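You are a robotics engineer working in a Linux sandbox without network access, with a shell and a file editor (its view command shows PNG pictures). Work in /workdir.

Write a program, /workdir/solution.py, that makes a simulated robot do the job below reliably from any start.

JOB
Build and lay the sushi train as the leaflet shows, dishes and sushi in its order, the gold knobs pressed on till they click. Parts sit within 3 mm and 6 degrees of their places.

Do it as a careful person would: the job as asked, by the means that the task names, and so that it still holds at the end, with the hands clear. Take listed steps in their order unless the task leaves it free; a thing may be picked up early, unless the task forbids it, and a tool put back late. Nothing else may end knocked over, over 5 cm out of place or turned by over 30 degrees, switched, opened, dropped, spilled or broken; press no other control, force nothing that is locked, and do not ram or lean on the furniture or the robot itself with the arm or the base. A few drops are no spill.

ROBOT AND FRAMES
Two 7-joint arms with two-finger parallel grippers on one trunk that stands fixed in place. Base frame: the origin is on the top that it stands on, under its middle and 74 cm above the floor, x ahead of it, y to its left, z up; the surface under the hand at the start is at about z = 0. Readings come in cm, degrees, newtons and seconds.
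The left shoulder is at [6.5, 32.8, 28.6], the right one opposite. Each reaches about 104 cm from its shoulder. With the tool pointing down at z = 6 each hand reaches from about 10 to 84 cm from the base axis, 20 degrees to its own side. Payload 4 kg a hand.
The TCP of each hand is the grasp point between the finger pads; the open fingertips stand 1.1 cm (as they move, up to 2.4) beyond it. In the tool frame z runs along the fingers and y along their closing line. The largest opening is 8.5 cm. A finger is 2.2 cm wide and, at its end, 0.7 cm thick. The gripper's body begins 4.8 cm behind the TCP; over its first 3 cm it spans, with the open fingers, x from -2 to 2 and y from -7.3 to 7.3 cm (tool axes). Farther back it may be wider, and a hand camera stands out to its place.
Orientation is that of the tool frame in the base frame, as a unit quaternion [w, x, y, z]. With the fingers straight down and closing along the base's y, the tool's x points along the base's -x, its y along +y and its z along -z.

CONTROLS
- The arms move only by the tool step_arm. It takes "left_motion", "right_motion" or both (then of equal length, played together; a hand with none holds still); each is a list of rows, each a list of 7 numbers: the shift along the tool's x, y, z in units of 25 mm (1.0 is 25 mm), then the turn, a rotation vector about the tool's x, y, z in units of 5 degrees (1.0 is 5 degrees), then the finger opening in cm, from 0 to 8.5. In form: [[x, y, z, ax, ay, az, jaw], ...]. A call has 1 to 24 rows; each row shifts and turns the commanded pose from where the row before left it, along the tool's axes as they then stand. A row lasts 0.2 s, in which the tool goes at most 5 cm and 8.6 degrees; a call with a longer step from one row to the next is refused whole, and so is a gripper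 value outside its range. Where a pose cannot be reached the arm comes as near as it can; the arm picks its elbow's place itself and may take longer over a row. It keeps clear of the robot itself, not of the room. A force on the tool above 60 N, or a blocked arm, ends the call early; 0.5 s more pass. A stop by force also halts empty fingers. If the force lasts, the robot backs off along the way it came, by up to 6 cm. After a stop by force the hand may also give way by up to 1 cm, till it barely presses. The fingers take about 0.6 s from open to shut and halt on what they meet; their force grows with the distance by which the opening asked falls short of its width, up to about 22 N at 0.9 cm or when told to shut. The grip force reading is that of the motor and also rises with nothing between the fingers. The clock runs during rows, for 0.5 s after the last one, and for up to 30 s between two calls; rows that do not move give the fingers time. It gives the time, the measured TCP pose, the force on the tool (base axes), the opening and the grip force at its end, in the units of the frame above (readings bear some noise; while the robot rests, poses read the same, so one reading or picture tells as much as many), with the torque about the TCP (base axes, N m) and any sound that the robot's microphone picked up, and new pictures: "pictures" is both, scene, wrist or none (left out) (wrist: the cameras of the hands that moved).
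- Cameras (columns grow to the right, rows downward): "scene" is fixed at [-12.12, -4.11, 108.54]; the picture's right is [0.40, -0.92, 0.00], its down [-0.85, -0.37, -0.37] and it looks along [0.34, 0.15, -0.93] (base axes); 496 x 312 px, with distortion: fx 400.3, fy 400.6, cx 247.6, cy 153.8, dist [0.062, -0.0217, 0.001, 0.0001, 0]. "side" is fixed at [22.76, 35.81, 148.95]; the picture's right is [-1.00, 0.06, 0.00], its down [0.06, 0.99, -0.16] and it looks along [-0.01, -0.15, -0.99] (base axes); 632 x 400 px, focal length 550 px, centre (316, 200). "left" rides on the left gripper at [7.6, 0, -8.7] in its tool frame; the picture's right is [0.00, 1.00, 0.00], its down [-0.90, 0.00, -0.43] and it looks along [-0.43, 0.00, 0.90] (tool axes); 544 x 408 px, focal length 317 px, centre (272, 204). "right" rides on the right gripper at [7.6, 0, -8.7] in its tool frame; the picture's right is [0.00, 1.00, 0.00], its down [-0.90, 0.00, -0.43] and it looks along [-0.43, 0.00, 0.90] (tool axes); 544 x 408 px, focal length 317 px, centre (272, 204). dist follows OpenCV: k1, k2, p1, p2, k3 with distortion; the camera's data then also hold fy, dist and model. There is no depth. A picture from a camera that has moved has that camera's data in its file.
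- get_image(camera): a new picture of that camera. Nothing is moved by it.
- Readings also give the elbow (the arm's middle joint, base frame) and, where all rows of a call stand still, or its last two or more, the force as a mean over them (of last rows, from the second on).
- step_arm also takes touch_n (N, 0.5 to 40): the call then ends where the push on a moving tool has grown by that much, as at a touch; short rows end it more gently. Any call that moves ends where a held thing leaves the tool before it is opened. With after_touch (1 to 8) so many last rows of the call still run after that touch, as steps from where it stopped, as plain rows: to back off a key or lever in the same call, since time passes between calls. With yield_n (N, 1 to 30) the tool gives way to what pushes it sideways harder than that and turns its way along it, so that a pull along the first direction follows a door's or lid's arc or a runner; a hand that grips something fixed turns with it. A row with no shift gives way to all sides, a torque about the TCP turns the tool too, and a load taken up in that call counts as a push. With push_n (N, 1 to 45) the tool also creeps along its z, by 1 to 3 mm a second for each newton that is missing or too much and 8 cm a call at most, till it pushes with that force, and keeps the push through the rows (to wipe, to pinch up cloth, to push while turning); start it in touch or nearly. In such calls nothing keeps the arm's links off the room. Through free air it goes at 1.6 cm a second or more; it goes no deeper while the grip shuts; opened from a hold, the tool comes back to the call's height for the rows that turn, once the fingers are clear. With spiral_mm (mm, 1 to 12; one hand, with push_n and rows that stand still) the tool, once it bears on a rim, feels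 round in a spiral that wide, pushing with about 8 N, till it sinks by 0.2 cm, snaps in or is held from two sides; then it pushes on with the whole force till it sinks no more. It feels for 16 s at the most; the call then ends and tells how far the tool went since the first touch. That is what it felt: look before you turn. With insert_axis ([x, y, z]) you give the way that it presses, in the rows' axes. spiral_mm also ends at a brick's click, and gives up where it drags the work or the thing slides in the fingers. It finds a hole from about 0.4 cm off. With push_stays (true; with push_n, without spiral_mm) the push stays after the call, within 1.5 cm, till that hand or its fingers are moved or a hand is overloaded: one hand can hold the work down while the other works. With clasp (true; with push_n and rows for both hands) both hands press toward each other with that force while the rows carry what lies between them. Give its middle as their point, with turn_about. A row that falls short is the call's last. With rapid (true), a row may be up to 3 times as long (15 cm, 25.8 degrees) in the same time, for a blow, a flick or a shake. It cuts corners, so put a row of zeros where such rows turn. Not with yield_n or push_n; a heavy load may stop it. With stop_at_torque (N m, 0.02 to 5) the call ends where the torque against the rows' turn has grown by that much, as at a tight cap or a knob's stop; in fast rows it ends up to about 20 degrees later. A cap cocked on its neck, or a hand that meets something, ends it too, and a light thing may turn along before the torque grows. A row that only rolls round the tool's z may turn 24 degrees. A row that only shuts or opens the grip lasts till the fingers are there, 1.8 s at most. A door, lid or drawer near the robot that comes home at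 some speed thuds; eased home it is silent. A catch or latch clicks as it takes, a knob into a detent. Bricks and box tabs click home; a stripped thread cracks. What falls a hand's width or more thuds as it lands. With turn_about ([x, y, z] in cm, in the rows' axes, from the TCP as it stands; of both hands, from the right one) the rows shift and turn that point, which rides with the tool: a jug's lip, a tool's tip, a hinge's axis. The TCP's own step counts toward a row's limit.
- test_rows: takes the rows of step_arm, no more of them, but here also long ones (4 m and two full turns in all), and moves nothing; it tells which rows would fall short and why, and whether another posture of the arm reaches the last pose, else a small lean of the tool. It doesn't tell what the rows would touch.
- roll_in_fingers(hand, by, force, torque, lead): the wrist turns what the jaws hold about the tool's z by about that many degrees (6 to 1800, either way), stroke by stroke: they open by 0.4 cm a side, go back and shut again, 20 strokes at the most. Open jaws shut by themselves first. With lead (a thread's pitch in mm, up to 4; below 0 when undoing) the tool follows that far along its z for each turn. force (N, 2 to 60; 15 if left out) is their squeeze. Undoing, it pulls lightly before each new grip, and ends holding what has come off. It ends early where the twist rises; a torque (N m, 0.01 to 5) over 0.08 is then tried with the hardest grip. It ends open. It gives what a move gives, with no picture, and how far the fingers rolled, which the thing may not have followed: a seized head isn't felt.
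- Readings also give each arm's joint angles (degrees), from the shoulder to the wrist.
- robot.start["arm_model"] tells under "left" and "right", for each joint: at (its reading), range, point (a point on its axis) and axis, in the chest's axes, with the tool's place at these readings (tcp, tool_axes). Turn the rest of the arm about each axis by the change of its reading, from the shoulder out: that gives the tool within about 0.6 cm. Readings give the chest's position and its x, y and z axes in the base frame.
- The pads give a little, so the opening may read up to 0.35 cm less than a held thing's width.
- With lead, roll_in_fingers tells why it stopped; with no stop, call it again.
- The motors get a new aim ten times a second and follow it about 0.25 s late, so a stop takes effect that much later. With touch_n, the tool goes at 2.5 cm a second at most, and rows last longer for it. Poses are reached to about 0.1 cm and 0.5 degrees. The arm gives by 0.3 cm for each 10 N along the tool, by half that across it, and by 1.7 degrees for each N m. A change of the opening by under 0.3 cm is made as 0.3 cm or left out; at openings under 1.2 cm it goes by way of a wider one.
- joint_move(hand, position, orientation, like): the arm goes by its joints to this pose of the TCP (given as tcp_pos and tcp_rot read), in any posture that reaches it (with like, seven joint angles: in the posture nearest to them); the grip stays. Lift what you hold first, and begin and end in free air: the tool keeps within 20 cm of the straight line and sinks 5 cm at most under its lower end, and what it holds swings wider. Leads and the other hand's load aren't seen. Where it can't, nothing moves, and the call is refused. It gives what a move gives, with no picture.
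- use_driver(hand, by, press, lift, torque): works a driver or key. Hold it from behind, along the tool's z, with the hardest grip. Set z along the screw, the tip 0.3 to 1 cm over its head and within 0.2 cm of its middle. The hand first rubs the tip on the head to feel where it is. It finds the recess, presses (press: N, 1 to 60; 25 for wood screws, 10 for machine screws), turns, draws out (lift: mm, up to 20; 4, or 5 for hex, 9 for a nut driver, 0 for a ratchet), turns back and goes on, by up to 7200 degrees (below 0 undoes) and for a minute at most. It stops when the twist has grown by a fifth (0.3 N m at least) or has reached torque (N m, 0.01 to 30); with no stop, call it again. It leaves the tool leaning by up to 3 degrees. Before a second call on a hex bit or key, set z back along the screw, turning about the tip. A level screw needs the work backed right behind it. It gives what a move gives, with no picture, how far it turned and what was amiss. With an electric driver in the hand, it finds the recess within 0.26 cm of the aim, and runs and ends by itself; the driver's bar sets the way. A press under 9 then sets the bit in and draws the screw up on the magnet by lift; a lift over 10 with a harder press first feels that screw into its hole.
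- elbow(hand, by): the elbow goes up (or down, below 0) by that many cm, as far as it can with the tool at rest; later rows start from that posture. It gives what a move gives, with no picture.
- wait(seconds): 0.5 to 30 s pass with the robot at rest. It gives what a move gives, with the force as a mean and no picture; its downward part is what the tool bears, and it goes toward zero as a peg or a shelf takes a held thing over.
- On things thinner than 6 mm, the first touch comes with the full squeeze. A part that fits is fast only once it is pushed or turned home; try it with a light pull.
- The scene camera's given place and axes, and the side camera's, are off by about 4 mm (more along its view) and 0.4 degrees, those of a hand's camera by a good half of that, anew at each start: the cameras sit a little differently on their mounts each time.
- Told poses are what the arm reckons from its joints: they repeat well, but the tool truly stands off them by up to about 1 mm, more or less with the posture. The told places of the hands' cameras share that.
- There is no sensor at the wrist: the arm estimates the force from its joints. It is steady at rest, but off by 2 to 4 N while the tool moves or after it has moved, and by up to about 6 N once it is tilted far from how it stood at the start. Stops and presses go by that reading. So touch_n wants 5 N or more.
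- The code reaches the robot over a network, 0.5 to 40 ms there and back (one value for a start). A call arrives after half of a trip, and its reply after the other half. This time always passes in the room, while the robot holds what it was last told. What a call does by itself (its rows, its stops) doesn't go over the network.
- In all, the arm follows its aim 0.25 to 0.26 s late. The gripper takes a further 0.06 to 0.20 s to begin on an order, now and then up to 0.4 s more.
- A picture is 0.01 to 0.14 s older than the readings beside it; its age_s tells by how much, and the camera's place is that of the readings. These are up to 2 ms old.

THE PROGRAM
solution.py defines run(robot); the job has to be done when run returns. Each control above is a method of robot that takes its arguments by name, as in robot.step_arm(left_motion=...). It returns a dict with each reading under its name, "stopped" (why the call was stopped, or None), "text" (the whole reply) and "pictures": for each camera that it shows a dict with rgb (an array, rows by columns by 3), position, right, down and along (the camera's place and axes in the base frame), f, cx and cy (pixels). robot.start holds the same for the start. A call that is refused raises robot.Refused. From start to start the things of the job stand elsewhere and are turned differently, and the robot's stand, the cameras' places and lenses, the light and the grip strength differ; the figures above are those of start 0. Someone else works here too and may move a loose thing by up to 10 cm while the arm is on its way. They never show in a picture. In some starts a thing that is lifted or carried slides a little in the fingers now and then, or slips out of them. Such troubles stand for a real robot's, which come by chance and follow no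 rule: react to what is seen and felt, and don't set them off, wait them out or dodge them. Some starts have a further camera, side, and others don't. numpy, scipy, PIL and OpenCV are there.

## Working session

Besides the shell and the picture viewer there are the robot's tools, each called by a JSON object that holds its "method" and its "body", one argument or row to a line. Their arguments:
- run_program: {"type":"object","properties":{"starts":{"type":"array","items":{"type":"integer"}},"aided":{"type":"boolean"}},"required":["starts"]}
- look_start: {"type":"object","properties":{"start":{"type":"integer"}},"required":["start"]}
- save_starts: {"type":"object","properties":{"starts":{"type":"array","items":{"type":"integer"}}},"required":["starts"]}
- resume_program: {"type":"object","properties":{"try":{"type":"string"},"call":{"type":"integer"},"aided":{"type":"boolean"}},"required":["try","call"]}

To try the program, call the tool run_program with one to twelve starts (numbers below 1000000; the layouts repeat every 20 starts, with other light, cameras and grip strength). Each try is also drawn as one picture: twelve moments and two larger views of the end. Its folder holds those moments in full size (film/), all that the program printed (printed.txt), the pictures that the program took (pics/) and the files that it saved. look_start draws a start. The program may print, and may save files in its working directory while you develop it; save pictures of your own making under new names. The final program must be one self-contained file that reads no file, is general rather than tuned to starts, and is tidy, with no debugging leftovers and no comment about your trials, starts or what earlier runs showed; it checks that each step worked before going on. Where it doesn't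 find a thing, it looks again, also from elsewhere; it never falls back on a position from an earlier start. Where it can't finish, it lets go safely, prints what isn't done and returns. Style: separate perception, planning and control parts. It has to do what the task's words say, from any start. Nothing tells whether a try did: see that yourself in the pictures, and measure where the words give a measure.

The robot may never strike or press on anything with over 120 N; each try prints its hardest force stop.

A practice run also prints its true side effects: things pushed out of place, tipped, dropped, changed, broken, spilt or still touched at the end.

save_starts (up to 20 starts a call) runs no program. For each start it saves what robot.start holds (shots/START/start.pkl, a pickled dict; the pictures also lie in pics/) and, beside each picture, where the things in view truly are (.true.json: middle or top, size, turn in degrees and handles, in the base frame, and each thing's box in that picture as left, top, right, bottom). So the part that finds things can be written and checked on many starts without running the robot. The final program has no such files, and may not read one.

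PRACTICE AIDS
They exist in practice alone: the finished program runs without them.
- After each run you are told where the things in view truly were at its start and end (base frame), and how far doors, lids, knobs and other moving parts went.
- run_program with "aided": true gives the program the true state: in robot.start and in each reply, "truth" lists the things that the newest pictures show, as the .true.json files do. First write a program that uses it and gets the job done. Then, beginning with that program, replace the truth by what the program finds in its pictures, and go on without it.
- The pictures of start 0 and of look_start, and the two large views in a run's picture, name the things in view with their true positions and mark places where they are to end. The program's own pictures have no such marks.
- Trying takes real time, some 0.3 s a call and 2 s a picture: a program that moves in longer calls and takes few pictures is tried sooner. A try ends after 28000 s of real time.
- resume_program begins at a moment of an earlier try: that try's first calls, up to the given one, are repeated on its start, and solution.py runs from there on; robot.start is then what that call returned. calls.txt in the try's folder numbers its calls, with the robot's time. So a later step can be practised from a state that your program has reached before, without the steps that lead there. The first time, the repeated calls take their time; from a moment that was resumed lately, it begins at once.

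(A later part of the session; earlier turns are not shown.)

```bash
cd /workdir && cat src/45_paints.py src/50_finding.py src/55_eyes.py
```

```text
# ======================================================================================
# Perception: colours
# ======================================================================================

# Each paint is a mix of Gaussians over tones (see tones_of) in shade, light and gloss: in hundredths, the
# mean and the lower triangle of the covariance's Cholesky factor, with the board balanced to BOARD_COLOUR.
PAINTS = {
    'beetroot': ((-150, 102, 38, 47, -32, 22, -14, 16, 6), (-117, 116, 57, 16, -8, 15, -5, 11, 3),
                 (-76, 64, 24, 24, -17, 11, -9, 6, 3)),
    'black': ((-253, 5, -14, 47, -1, 14, -2, 3, 11), (-183, 18, -26, 43, -1, 8, 1, -15, 11),
              (-123, 6, -4, 54, -3, 3, 1, 0, 3)),
    'blue': ((-192, -41, 32, 45, 2, 23, -3, -13, 14), (-114, -29, 29, 56, 13, 10, -11, -6, 5),
             (-91, -47, 37, 27, 9, 10, -4, -3, 3)),
    'board': ((-183, -23, -29, 43, -1, 5, 5, -2, 5), (-95, -21, -19, 17, 0, 2, 1, 0, 2),
              (-95, -21, -19, 17, 0, 2, 1, 0, 2)),
    'cap': ((-90, 13, -29, 43, -5, 5, 10, -4, 5), (-29, 2, -14, 21, -3, 8, 2, -1, 3),
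            (-10, 4, -10, 16, -1, 4, 1, -3, 3)),
    'card': ((-189, 35, -79, 33, -1, 7, 2, -6, 12), (-114, 24, -59, 34, -2, 4, 6, -5, 7),
             (-85, 22, -54, 26, -2, 3, 5, -3, 6)),
    'carrot': ((-138, 83, -135, 37, -11, 7, 7, -13, 23), (-82, 64, -102, 16, -3, 7, 15, -6, 16),
               (-64, 50, -58, 25, -8, 12, 9, -10, 11)),
    'cucumber': ((-175, -56, -132, 33, 8, 9, 13, 12, 13), (-127, -54, -123, 19, 2, 4, 5, 9, 8),
                 (-90, -38, -76, 21, 5, 6, 12, 11, 6)),
    'egg': ((-122, 24, -115, 55, -8, 5, 23, -6, 23), (-73, 19, -119, 27, -2, 3, 12, -3, 10),
            (-41, 12, -76, 17, -2, 5, 11, -5, 15)),
    'fixture': ((-143, 26, -54, 58, -7, 7, 15, -13, 11), (-57, 19, -40, 18, -1, 3, 1, -1, 3),
                (-24, 6, -11, 27, -2, 4, 3, -3, 6)),
    'gold': ((-168, 18, -121, 28, 3, 11, 11, -24, 22), (-143, 35, -151, 22, 0, 5, 7, -5, 9),
             (-94, 24, -98, 51, -10, 6, 30, -13, 15)),
    'green': ((-197, -51, -85, 46, 11, 14, 8, 10, 15), (-114, -43, -74, 28, 0, 5, 4, 3, 5),
              (-72, -30, -47, 33, 11, 7, 18, 11, 4)),
    'ink': ((-296, 38, -34, 24, 8, 15, -12, -5, 11), (-238, 41, -65, 28, -2, 8, -2, -3, 15),
            (-205, 31, -62, 31, -4, 7, 8, -15, 12)),
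    'nori': ((-312, -11, -18, 18, -1, 7, -2, 4, 6), (-284, -8, -34, 24, 0, 17, -4, -1, 10),
             (-233, -8, -46, 33, 4, 19, 6, -8, 13)),
    'red': ((-226, 148, -32, 36, 5, 32, -10, 2, 10), (-165, 132, -34, 36, -17, 39, 6, 9, 15),
            (-113, 110, -20, 42, -35, 17, 9, -4, 5)),
    'rice': ((-124, 10, -30, 28, 1, 9, 3, -4, 7), (-106, 6, -23, 40, 0, 5, 6, -1, 5),
             (-26, 5, -12, 23, -1, 3, 2, -1, 3)),
    'soy': ((-257, 17, -39, 41, 7, 16, -12, -4, 10), (-197, 5, -34, 43, 1, 21, 4, -3, 5),
            (-142, 28, -48, 53, -9, 6, 14, -5, 11)),
    'table': ((-125, 27, -54, 48, -5, 4, 9, -3, 5), (-64, 20, -41, 24, -2, 3, 3, -2, 3),
              (-42, 16, -37, 17, -2, 4, 2, -2, 3)),
    'white': ((-102, 7, -22, 28, 1, 6, 4, -1, 5), (-29, 5, -13, 22, -1, 5, 2, -1, 3),
              (-12, 4, -9, 15, -1, 3, 2, -2, 3)),
    'wood': ((-131, 31, -81, 22, 0, 4, 6, -3, 6), (-95, 25, -62, 28, -2, 5, 7, -7, 5),
             (-55, 21, -50, 20, -1, 4, 3, -3, 4)),
}
BOARD_COLOUR = np.array([0.36, 0.45, 0.37])
TONE_AXES = (np.arange(-3.5, 0.45, 0.1), np.arange(-1.2, 2.6, 0.02), np.arange(-2.2, 1.0, 0.02))
SURE = 3.0


@lru_cache(maxsize=None)
def paint_table(paints):
    """The log density of any of these paints, for each cell of the grid of tones."""
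    if ' ' in paints:
        return np.max([paint_table(paint) for paint in paints.split()], axis=0)
    density = 0.004
    for row in np.float32(PAINTS[paints]) / 100:
        light, red, blue = (np.float32(axis) - mean for axis, mean in zip(np.ix_(*TONE_AXES), row))
        light = light / row[3]
        red = (red - row[4] * light) / row[5]
        blue = (blue - row[6] * light - row[7] * red) / row[8]
        density = density + (1 + (light ** 2 + red ** 2 + blue ** 2) / 12) ** -7.5 / (45 * row[3] * row[5] * row[8])
    return np.log(density).ravel()


def white_balance(views, board):
    """Gains that bring the lit board, in views of one camera, to its known colour."""
    seen = [view.image[view.silhouettes([box(raised(board, BOARD_TOP), *(BOARD_HALF - 1), 0.01)])
                       & ~view.hidden(placed(board, BASE_SOLIDS[:1]))][::7] for view in views]
    seen = np.concatenate(seen)
    if len(seen) < 500:
        raise Setback('too little of the board is seen to judge colours')
    tones = tones_of(seen)
    return BOARD_COLOUR / np.percentile(seen[np.abs(tones[:, 1] - np.median(tones[:, 1])) < 0.12], 70, axis=0)


class Sight:
    """A view read in terms of paints, with what the empty work place would show in it."""

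    def __init__(self, view, gains, scene):
        self.view = view
        tones = np.moveaxis(tones_of(view.image * np.float32(gains)), -1, 0)
        steps = [np.rint((tone - axis[0]) / (axis[1] - axis[0])).astype(int) for tone, axis in zip(tones, TONE_AXES)]
        self.cells = np.ravel_multi_index(steps, [len(axis) for axis in TONE_AXES], 'clip')
        board, fixtures = view.depths(placed(scene.board, [BOARD])), view.depths(scene.fixtures())
        room, robot = view.depths(scene.room()), view.depths(view.robot_solids)
        room[room > view.depths([TABLE]) + 1.5] = np.inf
        self.depths = np.min([board, fixtures, room + 1.5, robot], axis=0)
        board, fixtures = np.isfinite(board), np.isfinite(fixtures) | view.silhouettes(placed(scene.board, [LABEL]))
        self.background = paint_table(' '.join(PAINTS))[self.cells] - 4.5
        for zone, paints, margin, rarity in (
                (~board, 'table', 2, 0), (board, 'board', 2, 0), (fixtures, 'fixture wood white ink', 2, 0),
                (np.isfinite(room), 'white card ink', 4, 0), (np.isfinite(robot), 'black white ink', 2, 0),
                (view.silhouettes(placed(scene.base, BASE_SOLIDS[:1])), 'nori', 45, 0.7)):
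            self.explain(self.background, self.cells, grown(zone, margin), paints, rarity)

    @staticmethod
    def explain(background, cells, zone, paints, rarity=0.0):
        background[zone] = np.maximum(background[zone], paint_table(paints)[cells[zone]] - rarity)

    def evidence(self, paints, others=(), window=WHOLE):
        """Maps of how much each pixel speaks for each paint, and the depth of what may hide a part."""
        cells, background, depths = self.cells[window], self.background[window].copy(), self.depths[window]
        for part in others:
            if self.view.window(apply(part.pose, part.hull), window):
                covered = self.view.depths(part.solids(), window)
                self.explain(background, cells, grown(np.isfinite(covered), 2), part.paints)
                depths = np.minimum(depths, covered)
        return [np.clip(paint_table(paint)[cells] - background, -SURE, SURE) for paint in paints], depths
# ======================================================================================
# Perception: finding the parts
# ======================================================================================

Match = namedtuple('Match', 'pose quality merit area')
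Match.__doc__ = """quality: near 1 where all that is seen of a part looks like it, below 0 where it is not there;
merit: the evidence summed over its pixels, less a share for an unlikely pose; area: the number of those pixels."""

FOUND = 0.2
RANDOM = np.random.default_rng(0)
FLAT, LEANING = np.array([1, 1, 0, 0, 0, 1.0]), np.array([1, 1, 0, 1, 1, 1.0])


def merit(match):
    return match.merit


class Judge:
    """Scores poses of one part, near a given place, against what some sights show."""

    def __init__(self, part, sights, scene, centre, slack=2.0):
        self.part, self.scene, self.windows = part, scene, []
        space = solid_corners(box(shift(*centre), *[part.radius + slack] * 2, min(part.radius, 5.5) + 1))
        for sight in sights:
            window = sight.view.window(space)
            if window and sight.view.depth_of(centre) < 45:
                maps, depths = sight.evidence(part.surfaces, scene.others(part), window)
                maps = np.pad([cv2.GaussianBlur(values, (0, 0), 1.0) for values in maps], ((0, 0), (1, 1), (1, 1)))
                corner = np.array([window[1].start, window[0].start])
                self.windows.append((sight.view, corner - 1, maps, np.pad(depths + 0.15, 1)))

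    def scores(self, poses, skin):
        scores, areas = np.zeros((2, len(poses)))
        for view, corner, maps, depths in self.windows:
            to_camera = inverse(view.camera) @ poses
            facing = np.float32(origin(inverse(to_camera))) @ skin.facets.T - (skin.facets * skin.points).sum(1)
            front = facing.max(0) > 0
            to_camera = np.float32(to_camera[:, :3])
            x, y, z = np.moveaxis(to_camera[..., :3] @ skin.points[front].T + to_camera[..., 3:], 1, 0)
            scale = np.float32(view.focal) / np.maximum(z, 1)
            columns, rows = (np.clip(across * scale + np.float32(middle), 0, size - 1).astype(np.int32)
                             for across, middle, size in zip((x, y), view.centre - corner, depths.shape[::-1]))
            cells = rows * depths.shape[1] + columns
            pixels = np.maximum(facing[:, front], 0) * scale ** 3 * (z < depths.take(cells))
            scores += (pixels * maps.take(cells + skin.surfaces[front] * depths.size)).sum(1) / view.focal
            areas += pixels.sum(1) / view.focal
        points = apply(poses, self.part.hull[::2])
        sunken = (self.scene.level(points, 0.25 if skin is self.part.fine else 0.55) > points[..., 2] + 0.3).mean(1)
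        return scores / SURE - 2 * sunken * areas, areas

    def match(self, pose):
        (score,), (area,) = self.scores(pose[None], self.part.fine)
        tilt, steepest = tilt_of(pose), 85 if self.part.kind.name == 'dish' else 110
        oddness = 0.03 * (tilt > 1) + 0.05 * (tilt > steepest)
        if not self.rests_flat(pose):
            oddness += 0.15 if self.slant(pose) < min(17, 33 / self.part.radius) else 0.03
        elif self.scene.level(origin(pose), -0.3) < apply(pose, self.part.hull)[:, 2].min() - 1:
            oddness += 0.15
        return Match(pose, score / (area + 120), score - oddness * area, area)

    def slant(self, pose):
        """By how much the pose(s) differ from a way to rest on something level."""
        rests = spin(self.part.kind.rests)
        if self.part.kind.period:
            return np.degrees(np.arccos(np.minimum(np.abs(pose[..., 2, :3] @ rests[:, 2, :3].T).max(-1), 1)))
        return np.abs(tilt_of(pose)[..., None] - tilt_of(rests)).min(-1)

    def rests_flat(self, pose):
        return self.slant(pose) < 0.01

    def settled(self, poses):
        """The poses let down onto what lies beneath them."""
        points = apply(poses, self.part.hull)
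        return raised(poses, (self.scene.level(points, 0.1) - points[..., 2]).max(-1))

    def refine(self, pose, spread, skin, rounds=7, settle=False, axes=shift(), stiffness=0.0):
        """The best match near a pose, by the cross-entropy method.

        spread: how far to search in shifts along, and turns about, the axes; stiffness: the share of the
        best possible score that a change by the whole spread costs.
        """
        spread, axes = np.array(spread, float), moved_to(axes, 0)

        def posed(changes):
            changes = changes * spread
            turned = axes @ spin(changes[:, 3:]) @ axes.T @ moved_to(pose, 0)
            poses = moved_to(turned, origin(pose) + apply(axes, changes[:, :3]))
            return self.settled(poses) if settle else poses

        mean, covariance = np.zeros(6), np.eye(6)
        for _ in range(rounds):
            noise = RANDOM.normal(size=(12 + 4 * np.count_nonzero(spread), 6)) @ np.linalg.cholesky(covariance).T
            changes = (mean + np.vstack([noise, -noise])) * (spread != 0)
            scores, areas = self.scores(posed(changes), skin)
            costs = stiffness * areas.max() * (changes ** 2).sum(1) - scores
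            best = changes[np.argsort(costs)[:len(changes) // 5]]
            covariance = 0.3 * covariance + 0.7 * (best - mean).T @ (best - mean) / len(best) + 1e-6 * np.eye(6)
            mean = best.mean(0)
        return self.match(posed(mean[None])[0])

    def spread(self, reach, angle):
        return np.array([reach] * 3 + [angle * min(1, 3 / self.part.radius)] * 3)

    def grown_from(self, poses, tries=2):
        """The matches that grow from the best of these resting poses; beside an edge the part may also lean."""
        scores = self.scores(poses, self.part.rough)[0]
        starts = [np.where(group, scores, -np.inf).argmax() for group in (tilt_of(poses) < 1, self.rests_flat(poses))]
        for _ in range(tries):
            starts.append(scores.argmax())
            differences = np.abs(poses - poses[starts[-1]])
            scores[(differences[:, :3, 2].max(1) < 0.7) & (differences[:, :3, 3].max(1) < 1.2)] = -np.inf
        matches = [self.refine(poses[k], self.spread(0.4, 15) * FLAT, self.part.rough, 5) for k in set(starts)]
        match = max(matches, key=merit)
        if self.scene.near_step(self.part, match.pose) and match.quality > -0.3:
            matches.append(self.leaning(match.pose))
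        return matches

    def leaning(self, pose):
        """The best match near a pose if the part may be tilted; a dish can come to rest at any tilt."""
        turns = moved_to(pose, 0)[None]
        if self.part.kind.name == 'dish':
            tilt, heading = np.array(list(product(range(0, 81, 16), range(0, 360, 30)))).T
            turns = turn('z', heading) @ turn('y', tilt)
        elif self.part.radius > 3:
            slopes = np.outer((-7, 0, 7), np.cross(EZ, pose[:3, 0 if self.part.kind is SIGN else 2]))
            turns = spin(slopes) @ turns
        places = origin(pose) + np.vstack([np.zeros(3), circle(0.6, 0, 6)])
        poses = self.settled(np.concatenate([moved_to(turns, place) for place in places]))
        scores, matches = self.scores(poses, self.part.rough)[0], []
        for _ in range(3):
            start = poses[scores.argmax()]
            matches.append(self.refine(start, self.spread(0.3, 12) * LEANING, self.part.rough, settle=True))
            scores -= 1e6 * (poses[:, :3, 2] @ start[:3, 2] > 0.85) * np.exp(-distance(poses, start) / 4)
        return max(matches, key=merit)

    def polished(self, pose):
        """The exact match near a pose that is about right."""
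        if self.rests_flat(pose):
            return self.refine(pose, self.spread(0.12, 5) * FLAT, self.part.fine, 6)
        return self.refine(pose, self.spread(0.1, 4), self.part.fine, 8, stiffness=0.002)

    def tracked(self, pose):
        """The exact match of a part whose tilt is known."""
        free = [1, 1, not self.rests_flat(pose), 0, 0, self.part.kind.period > 0 or tilt_of(pose) > 1]
        return self.refine(pose, self.spread(0.14, 4) * free, self.part.fine, 7, stiffness=0.001)


def levelled(kind, pose):
    """The same pose of a part, but with a round one turned about its axis so that its y is level."""
    if kind.period:
        return pose
    tilt = tilt_of(pose)
    axis = -pose[:3, 2] if kind.flips and tilt > 135 else pose[:3, 2]
    heading = heading_of(axis) if tilt % 180 > 1e-3 else 0.0
    return moved_to(turn('z', heading) @ turn('y', np.degrees(np.arccos(np.clip(axis[2], -1, 1)))), origin(pose))


def resting_poses(part, scene, view, pixel, mark):
    """The ways in which a part may rest, so that a point of it shows at a pixel; a long one may slope over an edge."""
    headings = np.arange(0, 360, 20 if part.radius < 3 else 4)
    found = []
    for rest, slope in product(part.kind.rests, (0,) if part.radius < 3 else (0, -8, 8)):
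        turns = turn('z', headings if part.kind.period or np.linalg.norm(rest) % 180 else headings[:1])
        turns = turns @ turn('y', slope) @ spin(rest)
        offsets, drop = apply(turns, mark), apply(turns[0], part.hull)[:, 2].min()
        for level in (0.0, BOARD_TOP, DECK_TOP, BELT_TOP):
            poses = moved_to(turns, view.on_level(pixel, level - drop + offsets[:, 2]) - offsets)
            if slope:
                low, high = scene.level(apply(poses, np.outer((1, -1), spin(rest)[0, :3]) * slope * part.radius / 9)).T
                found.append(poses[(low == level) & (high > level)])
            else:
                borne = (scene.level(origin(poses)[:, None] + circle(0.7, 0, 8)) == level).any(1)
                found.append(poses[borne & (scene.level(origin(poses), 0.6) <= level)])
    return np.concatenate(found)


def sightings(part, sights, scene, count=5):
    """Sets of resting poses, one for each spot of the sights where one of the part's marks may be seen."""
    found = []
    for mark, paint, size in part.kind.marks:
        spots, kept = [], []
        for sight in sights:
            (values,), _ = sight.evidence([paint], scene.others(part))
            width = int(size * sight.view.focal / (sight.view.camera[2, 3] - 2)) | 1
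            values = cv2.GaussianBlur(cv2.blur(values, (width, width)), (0, 0), 1 + width / 6)
            rows, columns = np.nonzero((values == cv2.dilate(values, np.ones((width + 8,) * 2))) & (values > 0.1 * SURE))
            spots += [(value, sight.view, pixel) for pixel, value in zip(np.c_[columns, rows] + 0.5, values[rows, columns])]
        for _, view, pixel in sorted(spots, key=lambda spot: -spot[0]):
            place = view.on_level(pixel, 2.5)
            if (len(kept) < count and (np.abs(apply(inverse(scene.board), place)[:2]) < SEARCH_HALF).all()
                    and all(np.linalg.norm(place - earlier) > 1.5 for earlier in kept)):
                kept.append(place)
                found.append(resting_poses(part, scene, view, pixel, mark))
    return [poses for poses in found if len(poses)]


def overlap(part, pose, other, other_pose):
    return clearance(placed(pose, part.kind.solids), apply(other_pose, other.rough.points), 0.0, 2.0) < 1.0


def find_part(part, sights, scene):
    """The best match for a part anywhere in the sights, or None; posts are looked for in their holders first."""
    for x, y in HOLDERS if part.kind is POST else ():
        pose = scene.board @ shift(x, y, BOARD_TOP + POST.height / 2)
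        if all(distance(pose, other.pose) > 1 for other in scene.others(part)):
            match = Judge(part, sights, scene, origin(pose)).refine(pose, FLAT * 0.15, part.rough, 4)
            if match.quality > FOUND:
                return match
    matches = []
    for poses in sightings(part, sights, scene):
        places = origin(poses)
        centre = (places.min(0) + places.max(0)) / 2
        judge = Judge(part, sights, scene, centre, 1.5 + np.abs(places - centre).max())
        matches.append(max(judge.grown_from(poses), key=merit))
    rivals = [[other for other in matches if overlap(part, match.pose, part, other.pose)] for match in matches]
    return max((max(group, key=merit) for group in rivals), key=lambda match: match.quality, default=None)


def find_parts(parts, sights, scene, least=FOUND):
    """Give poses to the parts that the sights show; of rivals for a spot, the one that explains most wins."""
    matches = {part: find_part(part, sights, scene) for part in parts}
    while True:
        seen = [part for part, match in matches.items() if match and match.quality > least]
        if not seen:
            return
        clearest = max(seen, key=lambda part: matches[part].quality)
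        chosen = max((part for part in seen if overlap(clearest, matches[clearest].pose, part, matches[part].pose)),
                     key=lambda part: matches[part].merit)
        chosen.pose, chosen.inspected = levelled(chosen.kind, matches.pop(chosen).pose), False
        for part, match in matches.items():
            if match and overlap(chosen, chosen.pose, part, match.pose):
                matches[part] = find_part(part, sights, scene)


def inspect_part(part, sights, scene):
    """The exact match of a part at about the place where it is believed to be, however it may lie there."""
    judge, view = Judge(part, sights, scene, origin(part.pose), 3.0), sights[-1].view
    groups = [resting_poses(part, scene, view, view.project(origin(part.pose)), np.zeros(3))]
    groups += sightings(part, sights, scene, 3) if part.radius > 3 else []
    groups = [poses[distance(poses, part.pose) < 3] for poses in groups]
    matches = sorted((match for poses in groups if len(poses) for match in judge.grown_from(poses, 3)), key=merit)
    return max(map(judge.polished, [part.pose] + [match.pose for match in matches[-4:]]), key=merit)
# ======================================================================================
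# Perception: keeping the scene up to date
# ======================================================================================

Shot = namedtuple('Shot', 'hand picture tool solids')
Shot.__doc__ = """A picture of a hand's camera, with the tool's pose and the pieces of the robot that it may show."""

CLEAR, GONE = 0.38, -0.45


class Eyes:
    """Turns pictures into knowledge of the scene. It keeps the sights taken since anything last moved."""

    def __init__(self, arms, scene):
        self.arms, self.scene = arms, scene
        self.mounts, self.gains, self.sights = {}, {}, []

    def overview(self):
        """Find the board roughly with whichever of the fixed cameras shows it."""
        solids = TRUNK + MOUNTS + [solid for hand in HANDS for solid in arm_solids(hand, self.arms.joints(hand))]
        for name in ('scene', 'side'):
            picture = self.arms.reply['pictures'].get(name)
            board = None if picture is None else find_board(View(picture, told_camera(picture), solids))
            if board is not None:
                self.scene.board = self.scene.base = board
                self.scene.leaflet = board @ shift(BOARD_HALF[0] + 1.5)
                return True
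        return False

    def shot(self, hand):
        picture = self.arms.reply['pictures'][hand]
        tool = moved_to(told_camera(picture) @ inverse(CAMERA_MOUNT), origin(self.arms.tool(hand)))
        solids = (placed(tool, finger_solids(self.arms.width(hand))) + TRUNK + MOUNTS
                  + arm_solids(hand, self.arms.joints(hand))[:1]
                  + arm_solids(other(hand), self.arms.joints(other(hand))))
        return Shot(hand, picture, tool, solids)

    def view(self, shot):
        return View(shot.picture, shot.tool @ self.mounts[shot.hand], shot.solids)

    def learn_site(self, shots):
        """Calibrate both cameras and find board, leaflet, base and parts, from shots taken with open jaws."""
        scene = self.scene
        for hand in HANDS:
            pictures = [shot.picture for shot in shots if shot.hand == hand]
            self.mounts[hand] = calibrate_camera(pictures, self.arms.width(hand))
        views = [self.view(shot) for shot in shots]
        scene.board = scene.base = fit_board(views, scene.board)
        scene.leaflet = find_leaflet(views, scene.board)
        bases = [base for base in (fit_base(view, scene.base) for view in views) if base is not None]
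        if not bases:
            raise Setback('the belt base is not seen')
        scene.base = min(bases, key=lambda base: distance(base, np.mean(bases, 0)))
        for hand in HANDS:
            self.gains[hand] = white_balance([v for v, shot in zip(views, shots) if shot.hand == hand], scene.board)
        self.sights = [Sight(view, self.gains[shot.hand], scene) for view, shot in zip(views, shots)]
        self.find(FOUND)

    def note(self, shot, held=()):
        """Take in a new shot; loose parts that it does not show where they were are looked for afresh.

        held: the solids of a part in the hand.
        """
        view = self.view(shot._replace(solids=shot.solids + list(held)))
        sight = Sight(view, self.gains[shot.hand], self.scene)
        self.sights = self.sights[-12:] + [sight]
        for part in self.scene.others():
            if not part.done and view.shows(origin(part.pose)) and self.is_gone(part, sight):
                part.pose, self.sights = None, [sight]
        return sight

    def is_gone(self, part, sight):
        judge = Judge(part, [sight], self.scene, origin(part.pose))
        match = judge.match(part.pose)
        return match.area > 300 and match.quality < GONE and judge.tracked(part.pose).quality < GONE

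    def forget(self):
        """Drop the sights, as something has been moved."""
        self.sights = []

    def missing(self):
        return [part for part in self.scene.parts if part.pose is None]

    def find(self, least):
        find_parts(self.missing(), self.sights, self.scene, least)

    def inspect(self, part, sights):
        """Work out how a part lies, from close sights of it."""
        match = inspect_part(part, sights, self.scene)
        part.pose = levelled(part.kind, match.pose)
        if match.quality < FOUND / 2:
            part.pose, self.sights = None, self.sights[-1:]
            raise Setback(f'the {part.name} is not where it was seen')

    def track(self, part, pose, sights):
        """The exact pose of a part that lies about as given, or None if it is not there."""
        match = Judge(part, sights, self.scene, origin(pose)).tracked(pose)
        return match.pose if match.quality > FOUND / 2 else None

    def fit_base(self, sight):
        """Bring the base's pose into line with what a hand sees from where it is."""
        solids = [solid for part in self.scene.others() for solid in part.solids()]
        base = fit_base(sight.view, self.scene.base, solids)
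        if base is not None:
            self.scene.base = base

    def hold(self, grasp, shot):
        """How a part lies in the fingers: between the pads it can only slide and swing."""
        sight = Sight(self.view(shot), self.gains[shot.hand], self.scene)
        pose = shot.tool @ grasp.hold
        judge = Judge(grasp.part, [sight], self.scene, origin(pose))
        before = judge.match(pose)
        after = judge.refine(pose, judge.spread(0.3, 6) * [1, 0, 1, 0, 1, 0], grasp.part.fine, 8,
                             axes=shot.tool, stiffness=0.01)
        return inverse(shot.tool) @ after.pose, before, after
```

```bash
cd /workdir && cat src/40_views.py; cat x/log.py; cat x/e7.py; cat lg.py; cat ed.py
```

```text
# ======================================================================================
# Perception: pictures, and outlines fitted to their edges
# ======================================================================================

Outline = namedtuple('Outline', 'points tangents normals mixes')
Outline.__doc__ = """Points on edges; along each normal this mix of a view's layers falls."""

BRIGHTER, BLUER, GREENER, PALER = np.diag([1, 1, -0.2, 0.2])
WHOLE = np.s_[0:9999, 0:9999]


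def sample(image, pixels):
    """Values of an image at pixel coordinates (... x 2)."""
    flat = (pixels.reshape(-1, 2) - 0.5).astype(np.float32)
    grid = np.resize(flat, (len(flat) // 1024 + 1, 1024, 2))
    values = cv2.remap(image, grid, None, cv2.INTER_LINEAR, borderMode=cv2.BORDER_CONSTANT)
    return values.reshape(-1, *image.shape[2:])[:len(flat)].reshape(pixels.shape[:-1] + image.shape[2:])


def tones_of(image):
    """Each pixel's log brightness, and its log red and log blue over its green."""
    red, green, blue = np.moveaxis(np.log(image + np.float32(0.03)), -1, 0)
    return np.stack([(red + green + blue) / 3, red - green, blue - green], -1)


def told_camera(picture):
    axes = np.stack([picture['right'], picture['down'], picture['along']], 1)
    return shift(*picture['position']) @ spin(Rotation.from_matrix(axes).as_rotvec(degrees=True))


class View:
    """A picture, the pose of its camera and the pieces of the robot that may be in the way."""

    def __init__(self, picture, camera, robot_solids=()):
        self.camera, self.robot_solids = camera, list(robot_solids)
        self.focal, self.centre = picture['f'], np.array([picture['cx'], picture['cy']])
        self.image = cv2.GaussianBlur(picture['rgb'].astype(np.float32) / 255, (0, 0), 0.7)
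        self.size = np.array(self.image.shape[1::-1])
        self.layers = np.dstack([self.image.mean(-1), self.image[..., 2], tones_of(self.image)[..., 1:]])
        self.grid = self.rays(np.stack(np.meshgrid(*map(np.arange, self.size)), -1) + 0.5).astype(np.float32)

    def depth_of(self, points):
        return (points - origin(self.camera)) @ self.camera[:3, 2]

    def project(self, points):
        local = (points - origin(self.camera)) @ self.camera[:3, :3]
        return self.centre + self.focal * local[..., :2] / np.maximum(local[..., 2:], 0.5)

    def shows(self, point):
        return (np.abs(self.project(point) - self.size / 2) < self.size / 2 - 10).all()

    def rays(self, pixels):
        slopes = (pixels - self.centre) / self.focal
        return np.concatenate([slopes, np.ones_like(slopes[..., :1])], -1) @ self.camera[:3, :3].T

    def on_level(self, pixels, height):
        """The points at a height that the pixels show."""
        rays = self.rays(pixels)
        return origin(self.camera) + rays * ((height - self.camera[2, 3]) / np.minimum(rays[..., 2], -0.02))[..., None]

    def window(self, points, within=WHOLE):
        """The rows and columns that hold the points, or None if they are out of sight."""
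        pixels = self.project(points)
        low = np.maximum(pixels.min(0), [within[1].start, within[0].start]).astype(int)
        high = np.min([pixels.max(0) + 1, [within[1].stop, within[0].stop], self.size], axis=0).astype(int)
        if (low < high).all() and self.depth_of(points).max() > 0.5:
            return np.s_[low[1]:high[1], low[0]:high[0]]
        return None

    def depths(self, solids, within=WHOLE):
        """For each pixel, how far along the camera's axis the nearest of the solids is."""
        depths = np.full(self.image.shape[:2], np.inf, np.float32)
        for solid in solids:
            window = self.window(solid_corners(solid), within)
            if window:
                depths[window] = np.minimum(depths[window], ray_entries(solid, origin(self.camera), self.grid[window]))
        return depths[within]

    def silhouettes(self, solids, margin=0):
        return grown(np.isfinite(self.depths(solids)), margin)

    def hidden(self, solids=()):
        return self.silhouettes(self.robot_solids + list(solids), 2)


def grown(mask, margin):
    return cv2.dilate(mask.astype(np.uint8), np.ones((2 * margin + 1,) * 2, np.uint8)) > 0


def joined(outlines):
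    return Outline(*map(np.concatenate, zip(*outlines)))


def line_outline(start, end, count, normal, mix):
    points = np.linspace(start, end, count)
    return Outline(points, *(np.tile(row, (count, 1)) for row in (unit(points[-1] - points[0]), normal, mix)))


def ring_outline(radius, height, mix, centre=(0, 0), count=24):
    normals = circle(1, 0, count)
    return Outline(circle(radius, height, count, centre), np.cross(EZ, normals), normals, np.tile(mix, (count, 1)))


def find_edges(view, outline, pose, reach, hidden):
    """For each outline point in plain sight: its index, the pixel of its edge and the edge's normal."""
    points = apply(pose, outline.points)
    pixels = view.project(points)
    along = unit(view.project(points + 0.01 * outline.tangents @ pose[:3, :3].T) - pixels)
    across = along[:, ::-1] * [1, -1]
    outward = view.project(points + 0.01 * outline.normals @ pose[:3, :3].T) - pixels
    across *= np.sign((outward * across).sum(1))[:, None]
    steps = np.arange(-reach - 0.5, reach + 0.6, 0.25)
    probes = pixels[:, None] + steps[:, None] * across[:, None]
    values = (sample(view.layers, probes) * outline.mixes[:, None]).sum(-1)
    falls = (values[:, :-2] - values[:, 2:]) * 2
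    peak = falls[:, 1:-1].argmax(1) + 1
    before, top, after = (falls[np.arange(len(peak)), peak + k] for k in (-1, 0, 1))
    offsets = steps[peak + 1] + 0.125 * np.clip((before - after) / (before - 2 * top + after - 1e-9), -1, 1)
    plain = sample((~hidden).astype(np.float32), probes).min(1) > 0.99
    index = np.flatnonzero(plain & (top > 0.008) & (top >= before) & (top >= after))
    return index, (pixels + offsets[:, None] * across)[index], across[index]


def nudge(change):
    return shift(*np.moveaxis(change[..., :3], -1, 0)) @ spin(change[..., 3:])


def fit_outline(sights, pose, spread, reaches):
    """The pose that lays outlines on the edges of views, and how many of their points then lie on an edge.

    sights: triples of a view, an outline and a mask of hidden pixels; spread: how far the pose may be
    off in its own three shifts and three turns; reaches: how many pixels each round searches.
    """
    change, spread = np.zeros(6), np.maximum(spread, 1e-4)
    for reach in reaches:
        edges = [find_edges(view, outline, pose @ nudge(change), reach, hidden) for view, outline, hidden in sights]
        for _ in range(3):
            trials = pose @ nudge(change + np.eye(7, 6, -1) * 1e-3)
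            misses = np.hstack([((view.project(apply(trials, outline.points[index])) - pixels) * across).sum(-1)
                                for (view, outline, _), (index, pixels, across) in zip(sights, edges)])
            slopes = (misses[1:] - misses[0]) * 1e3
            weighted = slopes / (1 + (misses[0] / (reach / 4)) ** 2) / 0.4 ** 2
            change -= np.linalg.solve(weighted @ slopes.T + np.diag(spread ** -2.0),
                                      weighted @ misses[0] + change / spread ** 2)
    return pose @ nudge(change), int((np.abs(misses[0]) < 0.7).sum())


def pad_outline(opening):
    """The edges of the dark pads as the hand's own camera sees them, in the tool frame."""
    tip, inner, x = fingertip(opening) + 0.04, opening / 2 + 0.01, PAD_HALF_WIDTH
    slope = np.arctan2(CAMERA_MOUNT[0, 3] - x, tip - CAMERA_MOUNT[2, 3])
    nose = np.array([x, 0, tip]) + PAD_CORNER * np.array([np.cos(slope) - 1, 0, np.sin(slope) - 1])
    lines = []
    for s in (-1, 1):
        y, back = s * inner, s * (inner + PAD_THICKNESS)
        lines += [(nose + [0, y + 0.2 * s, 0], nose + [0, y + 0.5 * s, 0], 4, EZ),
                  ((-0.6, y, tip), (0.6, y, tip), 7, -s * EY),
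                  ((-x, y, tip - 0.6), (-x, y, tip - 3.3), 12, -s * EY),
                  ((x, back, tip - 0.4), (x, back, tip - 0.8), 3, s * EY),
                  ((x, y + 0.22 * s, tip - PAD_LENGTH), (x, y + 0.5 * s, tip - PAD_LENGTH), 4, EZ)]
    return joined(line_outline(*line, -BRIGHTER) for line in lines)


def calibrate_camera(pictures, opening):
    """A camera's pose on its hand, from how the pads appear in some of its pictures."""
    views, back = [View(picture, np.eye(4)) for picture in pictures], inverse(CAMERA_MOUNT)
    points, tangents, normals, mixes = pad_outline(opening)
    outline = Outline(apply(back, points), tangents @ back[:3, :3].T, normals @ back[:3, :3].T, mixes)
    pose, count = fit_outline([(view, outline, view.hidden()) for view in views], np.eye(4),
                              np.array([0.2, 0.2, 0.3, 0.2, 0.2, 0.2]) / len(views) ** 0.5, (14, 10, 6, 4, 3, 2, 2))
    if count < 0.35 * len(points) * len(views):
        raise Setback('the fingers are not seen where they should be')
    return CAMERA_MOUNT @ inverse(pose)


@lru_cache(maxsize=None)
def belt_outline():
    """The edges of the white slats and of the sockets, in the base's frame."""
    slats = [(np.array([s * BELT_RADIUS, k - 7.5, BELT_TOP]), s * EX) for s in (-1, 1) for k in range(16)]
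    slats += [(np.array([0, np.sign(way[1]) * BASE_HALF_LENGTH, BELT_TOP]) + BELT_RADIUS * way, way)
              for way in circle(1, 0, 32) if abs(way[1]) > 0.1]
    lines = []
    for middle, way in slats:
        if np.linalg.norm(middle[:2] - SEATS, axis=1).min() > 2.1:
            side = np.cross(EZ, way)
            for s in (-1, 1):
                flank, end = middle + 0.31 * s * side, middle + 1.6 * s * way
                lines += [line_outline(flank - 0.4 * way, flank + 1.1 * way, 4, s * side, BRIGHTER),
                          line_outline(end - 0.12 * side, end + 0.12 * side, 2, s * way, BLUER)]
    return joined(lines + [ring_outline(0.54, SOCKET_TOP, -BRIGHTER, (0, y)) for y in (-POST_Y, POST_Y)])


def board_outline(eye):
    """The border between the green board and the table as seen from a point, both in the board's frame."""
    lines = []
    for normal in circle(1, 0, 4).round():
        along, half = np.cross(EZ, normal), np.r_[BOARD_HALF, 0]
        middle, reach = normal * half, along * (half - 0.5)
        middle[2] = BOARD_TOP if (eye - middle) @ normal < 0 else 0
        lines.append(line_outline(middle - reach, middle + reach, int(2 * np.abs(reach).sum()), normal, GREENER))
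    return joined(lines)


def leaflet_outline():
    """The leaflet's lower edge and the lower ends of its sides, from the middle of that edge."""
    half, slope = LEAFLET_SIZE[1] / 2, turn('y', -LEAFLET_SLOPE)[:3, 0]
    return joined([line_outline(-half * EY, half * EY, 42, -EX, PALER)]
                  + [line_outline(s * half * EY, s * half * EY + 5 * slope, 12, s * EY, PALER) for s in (-1, 1)])


def contrast(view, outline, poses, gap):
    """For each pose, the sum of how clearly the picture falls across the outline, from a gap inside to one outside."""
    plain = (~view.hidden()).astype(np.float32)
    inside, outside = (view.project(apply(poses, outline.points + s * gap * outline.normals)) for s in (-1, 1))
    falls = ((sample(view.layers, inside) - sample(view.layers, outside)) * outline.mixes).sum(-1)
    return (np.clip(falls / 0.06, -1, 1) * (sample(plain, inside) * sample(plain, outside) > 0.99)).sum(-1)


def spread_over(pose, xs, ys, headings):
    x, y, heading = np.array(list(product(xs, ys, headings))).T
    return pose @ shift(x, y) @ turn('z', heading)


def find_board(view):
    """The board's rough pose from an overview of the table, or None."""
    pose = shift(35, 0)
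    for step, count in ((2.0, 12), (0.5, 4)):
        steps = step * np.arange(-count, count + 1)
        poses = spread_over(pose, steps[np.abs(steps) < 17], steps, 2 * steps[np.abs(steps) < 11])
        outline = board_outline(apply(inverse(pose), origin(view.camera)))
        scores = contrast(view, Outline(*(field[::2] for field in outline)), poses, 0.5 + step / 2)
        pose = poses[scores.argmax()]
    return pose if scores.max() > 25 else None


def fit_board(views, board):
    sights = [(view, board_outline(apply(inverse(board), origin(view.camera))), view.hidden(placed(board, BASE_SOLIDS[:1])))
              for view in views]
    return fit_outline(sights, board, [1.5, 1.5, 0, 0, 0, 2], (16, 12, 8, 4, 3, 2))[0]


def fit_base(view, base, solids=()):
    """The belt base's pose as one view shows it, or None if too little of it is seen."""
    pose, count = fit_outline([(view, belt_outline(), view.hidden(solids))], base, [0.3, 0.3, 0, 0, 0, 1.0], (4, 3, 2, 2))
    return pose if count > 60 else None


def find_leaflet(views, board):
    """The pose of the middle of the leaflet's lower edge, which runs along the far side of the board."""
    poses = spread_over(board, np.arange(16, 24, 0.4), np.arange(-12, 12), np.arange(-8, 9))
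    scores = sum(contrast(view, leaflet_outline(), poses, 0.4) for view in views)
    return poses[scores.argmax()] if scores.max() > 20 else board @ shift(BOARD_HALF[0] + 2.4)
import pickle, sys, time
np.set_printoptions(precision=2, suppress=True, linewidth=200)
LOG, W = [], []
def ev(*a):
    with open('events.txt', 'a') as f:
        print(f"{W[0].arms.reply['clock']:6.1f}", *a, file=f)
_print = print
def print(*a, **k):
    _print(*a, **k)
    if 'file' not in k and W: ev('##', *a)
def wrapm(cls, name, after=None, before=None):
    f = getattr(cls, name)
    def g(s, *a, **k):
        if before: before(s, *a, **k)
        r = f(s, *a, **k)
        if after: after(s, r, *a, **k)
        return r
    setattr(cls, name, g)
def stack():
    f = sys._getframe(); n = []
    while f: n.append(f.f_code.co_name); f = f.f_back
    return [x for x in n if x in vars(Worker) and x not in ('shoot', 'look')]
def log_shot(e, shot, hand):
    w = W[0]; r = w.arms.reply; p = dict(shot.picture); p['png'] = cv2.imencode('.png', p.pop('rgb'))[1].tobytes(); g = w.grasp
    p.update(tag=stack(), hand=hand, tool=shot.tool, solids=[tuple(s) for s in shot.solids], width=r[hand + '_grip_width'], truth=r.get('truth'), clock=r['clock'],
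             board=w.scene.board, base=w.scene.base, leaflet=w.scene.leaflet, poses=[(q.name, q.pose, q.done) for q in w.scene.parts],
             held=g and (g.part.name, g.hand, g.hold), mounts=dict(e.mounts), gains=dict(e.gains), step=CUR[0])
    with open('log.pkl', 'ab') as f: pickle.dump(p, f)
    LOG.append(0)
CUR = [None]
wrapm(Worker, '__init__', lambda s, r, *a: W.append(s))
wrapm(Eyes, 'shot', log_shot)
def B(p): return None if p is None else (origin(p) - origin(W[0].scene.board) * [1, 1, 0]).round(2)
wrapm(Eyes, 'learn_site', lambda s, r, *a: ev('site', origin(s.scene.board), round(heading_of(s.scene.base[:3, 0]), 2), [(p.name, None if p.pose is None else round(tilt_of(p.pose))) for p in s.scene.parts if p.pose is None or tilt_of(p.pose) > 1]))
wrapm(Eyes, 'inspect', lambda s, r, p, *a: ev('inspect', p.name, B(p.pose), round(tilt_of(p.pose)), f'#{len(LOG)-1}'))
wrapm(Worker, 'search', before=lambda s, *a: ev('search', [p.name for p in s.eyes.missing()], f'#{len(LOG)}'))
wrapm(Worker, 'pick', before=lambda s, g, *a: ev('pick', g.part.name, g.hand, B(g.part.pose), 'tilt', round(tilt_of(g.part.pose)), 'lean', round(180 - tilt_of(g.hover.tool)), 'open', round(g.opening - g.width, 1), f'#{len(LOG)}'),
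      after=lambda s, r, g, *a: ev('   got', s.arms.width(g.hand), s.arms.reply[g.hand + '_gripper_force']))
def log_hold(s, r, g, shot):
    ev('   hold', (origin(r[0]) - origin(g.hold))[[0, 2]], round(np.degrees(Rotation.from_matrix(r[0][:3, :3] @ g.hold[:3, :3].T).as_rotvec())[1], 1), f'q {r[1].quality:.2f} {r[2].quality:.2f} a{r[2].area:.0f} #{len(LOG)-1}')
wrapm(Eyes, 'hold', log_hold)
wrapm(Arms, 'lower', lambda s, r, h, *a, **k: ev('   lower', round(r, 2), 'F', s.reply[h + '_contact_force'], 'stop' if s.reply['stopped'] else '', s.sounds.strip()))
def log_place(s, r, step, *a):
    m, goal = r[1:]; ev('   placed', (origin(m.pose) - origin(goal))[:2], round(wrap(heading_of(m.pose[:3, 0]) - heading_of(goal[:3, 0]), 180), 1), f'q{m.quality:.2f} a{m.area:.0f} #{len(LOG)-1}', r[0], f'cpu{time.process_time():.0f}')
wrapm(Worker, 'check_place', log_place)
def log_call(s, r, control, **k):
    if (r and 'as much as was asked' not in r) or s.reply.get('heard'): ev('   !', control, r, s.reply.pop('heard', None))
wrapm(Arms, 'call', log_call)
def extra_shot(s, *a, **k):
    if s.grasp and EXTRA: s.shoot(s.grasp.hand)
EXTRA = True
wrapm(Worker, 'close_on', extra_shot)
wrapm(Worker, 'pick', extra_shot)
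_carry_out = carry_out
def carry_out(worker, step):
    CUR[0] = step.part.name; _carry_out(worker, step)
def run(robot):
    scene, steps = Scene(), leaflet_steps()
    scene.parts = [step.part for step in steps]
    w = Worker(robot, scene); w.get_to_know_site(); a = w.arms
    part = next(p for p in scene.parts if p.kind is ROLL)
    g = w.planner.grasp(part, ROLL.grips); h = g.hand
    a.set_jaw(h, g.opening); s = w.look(g.hover)
    pose = w.eyes.track(part, raised(g.hover.tool, -HOVER) @ g.hold, [s]); tool = pose @ inverse(g.hold)
    a.glide(h, raised(tool, 3), 1.5); a.glide(h, tool, .4, touch_n=7)
    def J(*xs):
        out = []
        for x in xs:
            a.set_jaw(h, x); r = f"{x}:{a.width(h)}/{a.reply[h + '_gripper_force']}"
            if x < 1.66:
                a.pause(h, 2); r += f",{a.width(h)}/{a.reply[h + '_gripper_force']}"
            out.append(r + ('!' if a.reply['stopped'] else ''))
        print(' '.join(out))
    J(1.95, 1.62); J(2.4, 1.88, 1.56); J(2.4, 1.82, 1.5); J(2.4, 1.76, 1.44); J(3.3, 1.56); J(3.3, 1.5); J(3.3, 1.43); J(3.3, 1.43); J(2.4, 1.65, 1.33)
    a.set_jaw(h, 3.3); w.rise(h)
"""Reading the logs of whole tries."""
from dev import *
import solution as S, sys, time
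def read(run):
    L=[]
    with open(f'/workdir/runs/{run}/log.pkl','rb') as f:
        while True:
            try: L.append(pickle.load(f))
            except EOFError: break
    for p in L: p['mounts']=L[-1]['mounts']; p['gains']=L[-1]['gains']
    return L
def shot(p): return S.Shot(p['hand'],dict(p,rgb=dec(p)),p['tool'],[S.Solid(*s) for s in p['solids']])
def view(p): s=shot(p); return S.View(s.picture,s.tool@p['mounts'][s.hand],s.solids)
_ST=None
def scene(p,L=None):
    global _ST
    _ST=_ST or S.leaflet_steps(); sc=S.Scene(); sc.board,sc.base,sc.leaflet=p['board'],p['base'],p['leaflet']; sc.parts=[s.part for s in _ST]; sc.steps={s.part.name:s for s in _ST}
    for q,(n,pose,done) in zip(sc.parts,p['poses']): q.pose,q.done=pose,done
    return sc
def bgr(v,g=.7): return (255*v.image[...,::-1]**g).astype(np.uint8).copy()
def outline(im,v,part,pose,k=1,org=(0,0),col=(255,0,255)):
    for lo,up,_ in part.kind.lofts:
        if len(lo)==2 or np.ptp(up,axis=0).max()>.1: cv2.polylines(im,[np.int32(((v.project(S.apply(pose,up))-org)*k-.5)*8)],True,col,1,cv2.LINE_AA,3)
def crop(v,part,pose,half=64,k=1.25,text='',more=()):
    c=v.project(S.origin(pose)).astype(int); im=cv2.getRectSubPix(bgr(v),(2*half,2*half),(c[0]-.5,c[1]-.5)); im=cv2.resize(im,None,fx=k,fy=k,interpolation=cv2.INTER_CUBIC)
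    o=im.copy(); outline(o,v,part,pose,k,c-half)
    for P in more: outline(o,v,part,P,k,c-half,(0,255,0))
    im=cv2.addWeighted(im,.6,o,.4,0); cv2.putText(im,text,(0,10),0,.38,(255,255,255)); return im
if __name__=='__main__':
    L=read(sys.argv[1]); I=[]
    for k in map(int,sys.argv[2:]):
        p=L[k]; v=view(p); sc=scene(p); im=bgr(v)
        o=im.copy()
        for q in sc.others(): outline(o,v,q,q.pose)
        if p['held']: outline(o,v,sc.steps[p['held'][0]].part,p['tool']@p['held'][2],col=(0,255,0)) if p['held'][1]==p['hand'] else 0
        im=cv2.addWeighted(im,.55,o,.45,0); cv2.putText(im,f"{k} {p['tag'][:1]} {p['step']}",(0,12),0,.5,(255,255,255)); I.append(im)
    mont(I,min(len(I),2 if len(I)<5 else 3),1 if len(I)<5 else .8)
def sub(f,a,b,n=1):
    import glob
    f=glob.glob(f'/workdir/src/{f}*')[0] if f[0].isdigit() else f
    s=open(f).read(); assert a in s,(f,a); open(f,'w').write(s.replace(a,b,n))
```

```bash
cd /workdir && ls runs | tail -30 | tr '\n' ' '; for d in runs/015*; do echo $d; cat $d/printed.txt | cut -c1-200; done; ls runs/015_start27; sed -n 1,200p runs/015_start27/calls.txt | cut -c1-170 | tail -42
```

```text
012_start24 012_start27 012_start30 012_start31 012_start32 012_start33 012_start34 012_start36 012_start37 012_start38 013_start23 013_start24 013_start5 014_start20 014_start21 014_start22 014_start24 014_start26 014_start27 014_start29 014_start31 014_start32 014_start37 014_start38 014_start39 015_start20 015_start27 015_start38 015_start7 016_start20 runs/015_start20
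1.95:1.96/0.0 1.62:1.56/8.2,1.72/2.2!
2.4:2.4/0.0 1.88:1.87/0.1 1.56:1.61/0.0,1.61/0.1
2.4:2.4/0.1 1.82:1.8/0.0 1.5:1.52/0.6,1.52/0.1
2.4:2.4/0.0 1.76:1.8/0.0 1.44:1.43/1.3,1.43/0.9
3.3:3.32/0.1 1.56:1.52/0.0,1.52/0.0
3.3:3.32/0.0 1.5:1.52/0.1,1.52/0.1
3.3:3.32/0.0 1.43:1.43/0.4,1.43/0.6
3.3:3.32/0.3 1.43:1.47/0.6,1.47/0.6
2.4:2.35/0.0 1.65:1.65/0.1,1.65/0.1 1.33:1.23/22.2,1.28/0.1!
runs/015_start27
1.95:1.96/0.1 1.62:1.55/0.1,1.55/0.0
2.4:2.37/0.1 1.88:1.89/0.1 1.56:1.59/0.1,1.59/0.0
2.4:2.37/0.1 1.82:1.81/0.1 1.5:1.52/0.5,1.52/0.5
2.4:2.41/0.1 1.76:1.81/0.1 1.44:1.44/0.7,1.44/0.8
3.3:3.33/0.1 1.56:1.52/0.2,1.52/0.0
3.3:3.33/0.0 1.5:1.52/0.1,1.52/0.1
3.3:3.33/0.0 1.43:1.48/1.0,1.48/0.9
3.3:3.37/0.1 1.43:1.48/0.4,1.48/0.3
2.4:2.37/0.0 1.65:1.66/0.0,1.66/0.1 1.33:1.37/1.3,1.37/2.3
runs/015_start38
1.95:1.93/0.0 1.62:1.68/1.0,1.68/0.7
2.4:2.35/0.0 1.88:1.85/0.1 1.56:1.6/1.0,1.65/2.0
2.4:2.41/0.0 1.82:1.79/0.1 1.5:1.6/2.7,1.6/3.0
2.4:2.35/0.1 1.76:1.79/0.7 1.44:1.51/4.1,1.51/5.4
3.3:3.28/0.0 1.56:1.57/0.1,1.57/0.0
3.3:3.28/0.1 1.5:1.48/0.1,1.48/0.0
3.3:3.28/0.0 1.43:1.43/0.0,1.43/0.0
3.3:3.25/0.0 1.43:1.43/0.1,1.43/0.1
2.4:2.35/0.1 1.65:1.65/0.0,1.65/0.0 1.33:1.37/0.0,1.37/0.1
runs/015_start7
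1.95:1.93/0.1 1.62:1.6/0.0,1.6/0.0
2.4:2.4/0.0 1.88:1.93/0.2 1.56:1.6/0.0,1.6/0.1
2.4:2.4/0.1 1.82:1.8/0.1 1.5:1.52/0.0,1.52/0.0
2.4:2.4/0.2 1.76:1.8/0.0 1.44:1.4/0.0,1.4/0.1
3.3:3.33/0.1 1.56:1.6/0.0,1.6/0.0
3.3:3.33/0.0 1.5:1.52/0.1,1.52/0.1
3.3:3.33/0.0 1.43:1.4/0.0,1.4/0.1
3.3:3.33/0.0 1.43:1.4/0.0,1.4/0.0
2.4:2.4/0.1 1.65:1.6/0.0,1.6/0.1 1.33:1.32/0.1,1.32/0.0
calls.txt
film
film.png
pics
printed.txt
solution.py
19 45.4 s joint_move
20 46.1 s step_arm
21 54.5 s step_arm
22 60.0 s joint_move
23 61.7 s joint_move
24 62.4 s step_arm
25 63.6 s step_arm
26 65.9 s step_arm
27 67.0 s step_arm
28 68.5 s step_arm
29 69.4 s step_arm
30 70.5 s step_arm
31 71.6 s step_arm
32 72.5 s step_arm
33 73.4 s step_arm
34 74.5 s step_arm
35 75.6 s step_arm
36 76.5 s step_arm
37 77.4 s step_arm
38 78.5 s step_arm
39 79.6 s step_arm
40 80.5 s step_arm
41 81.4 s step_arm
42 82.7 s step_arm
43 83.8 s step_arm
44 84.7 s step_arm
45 86.0 s step_arm
46 87.1 s step_arm
47 88.0 s step_arm
48 89.1 s step_arm
49 90.2 s step_arm
50 91.1 s step_arm
51 92.5 s step_arm
52 93.8 s step_arm
53 94.7 s step_arm
54 95.8 s step_arm
55 96.9 s step_arm
56 97.8 s step_arm
57 98.7 s step_arm
58 99.6 s step_arm
59 100.9 s step_arm
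60 102.4 s step_arm
```

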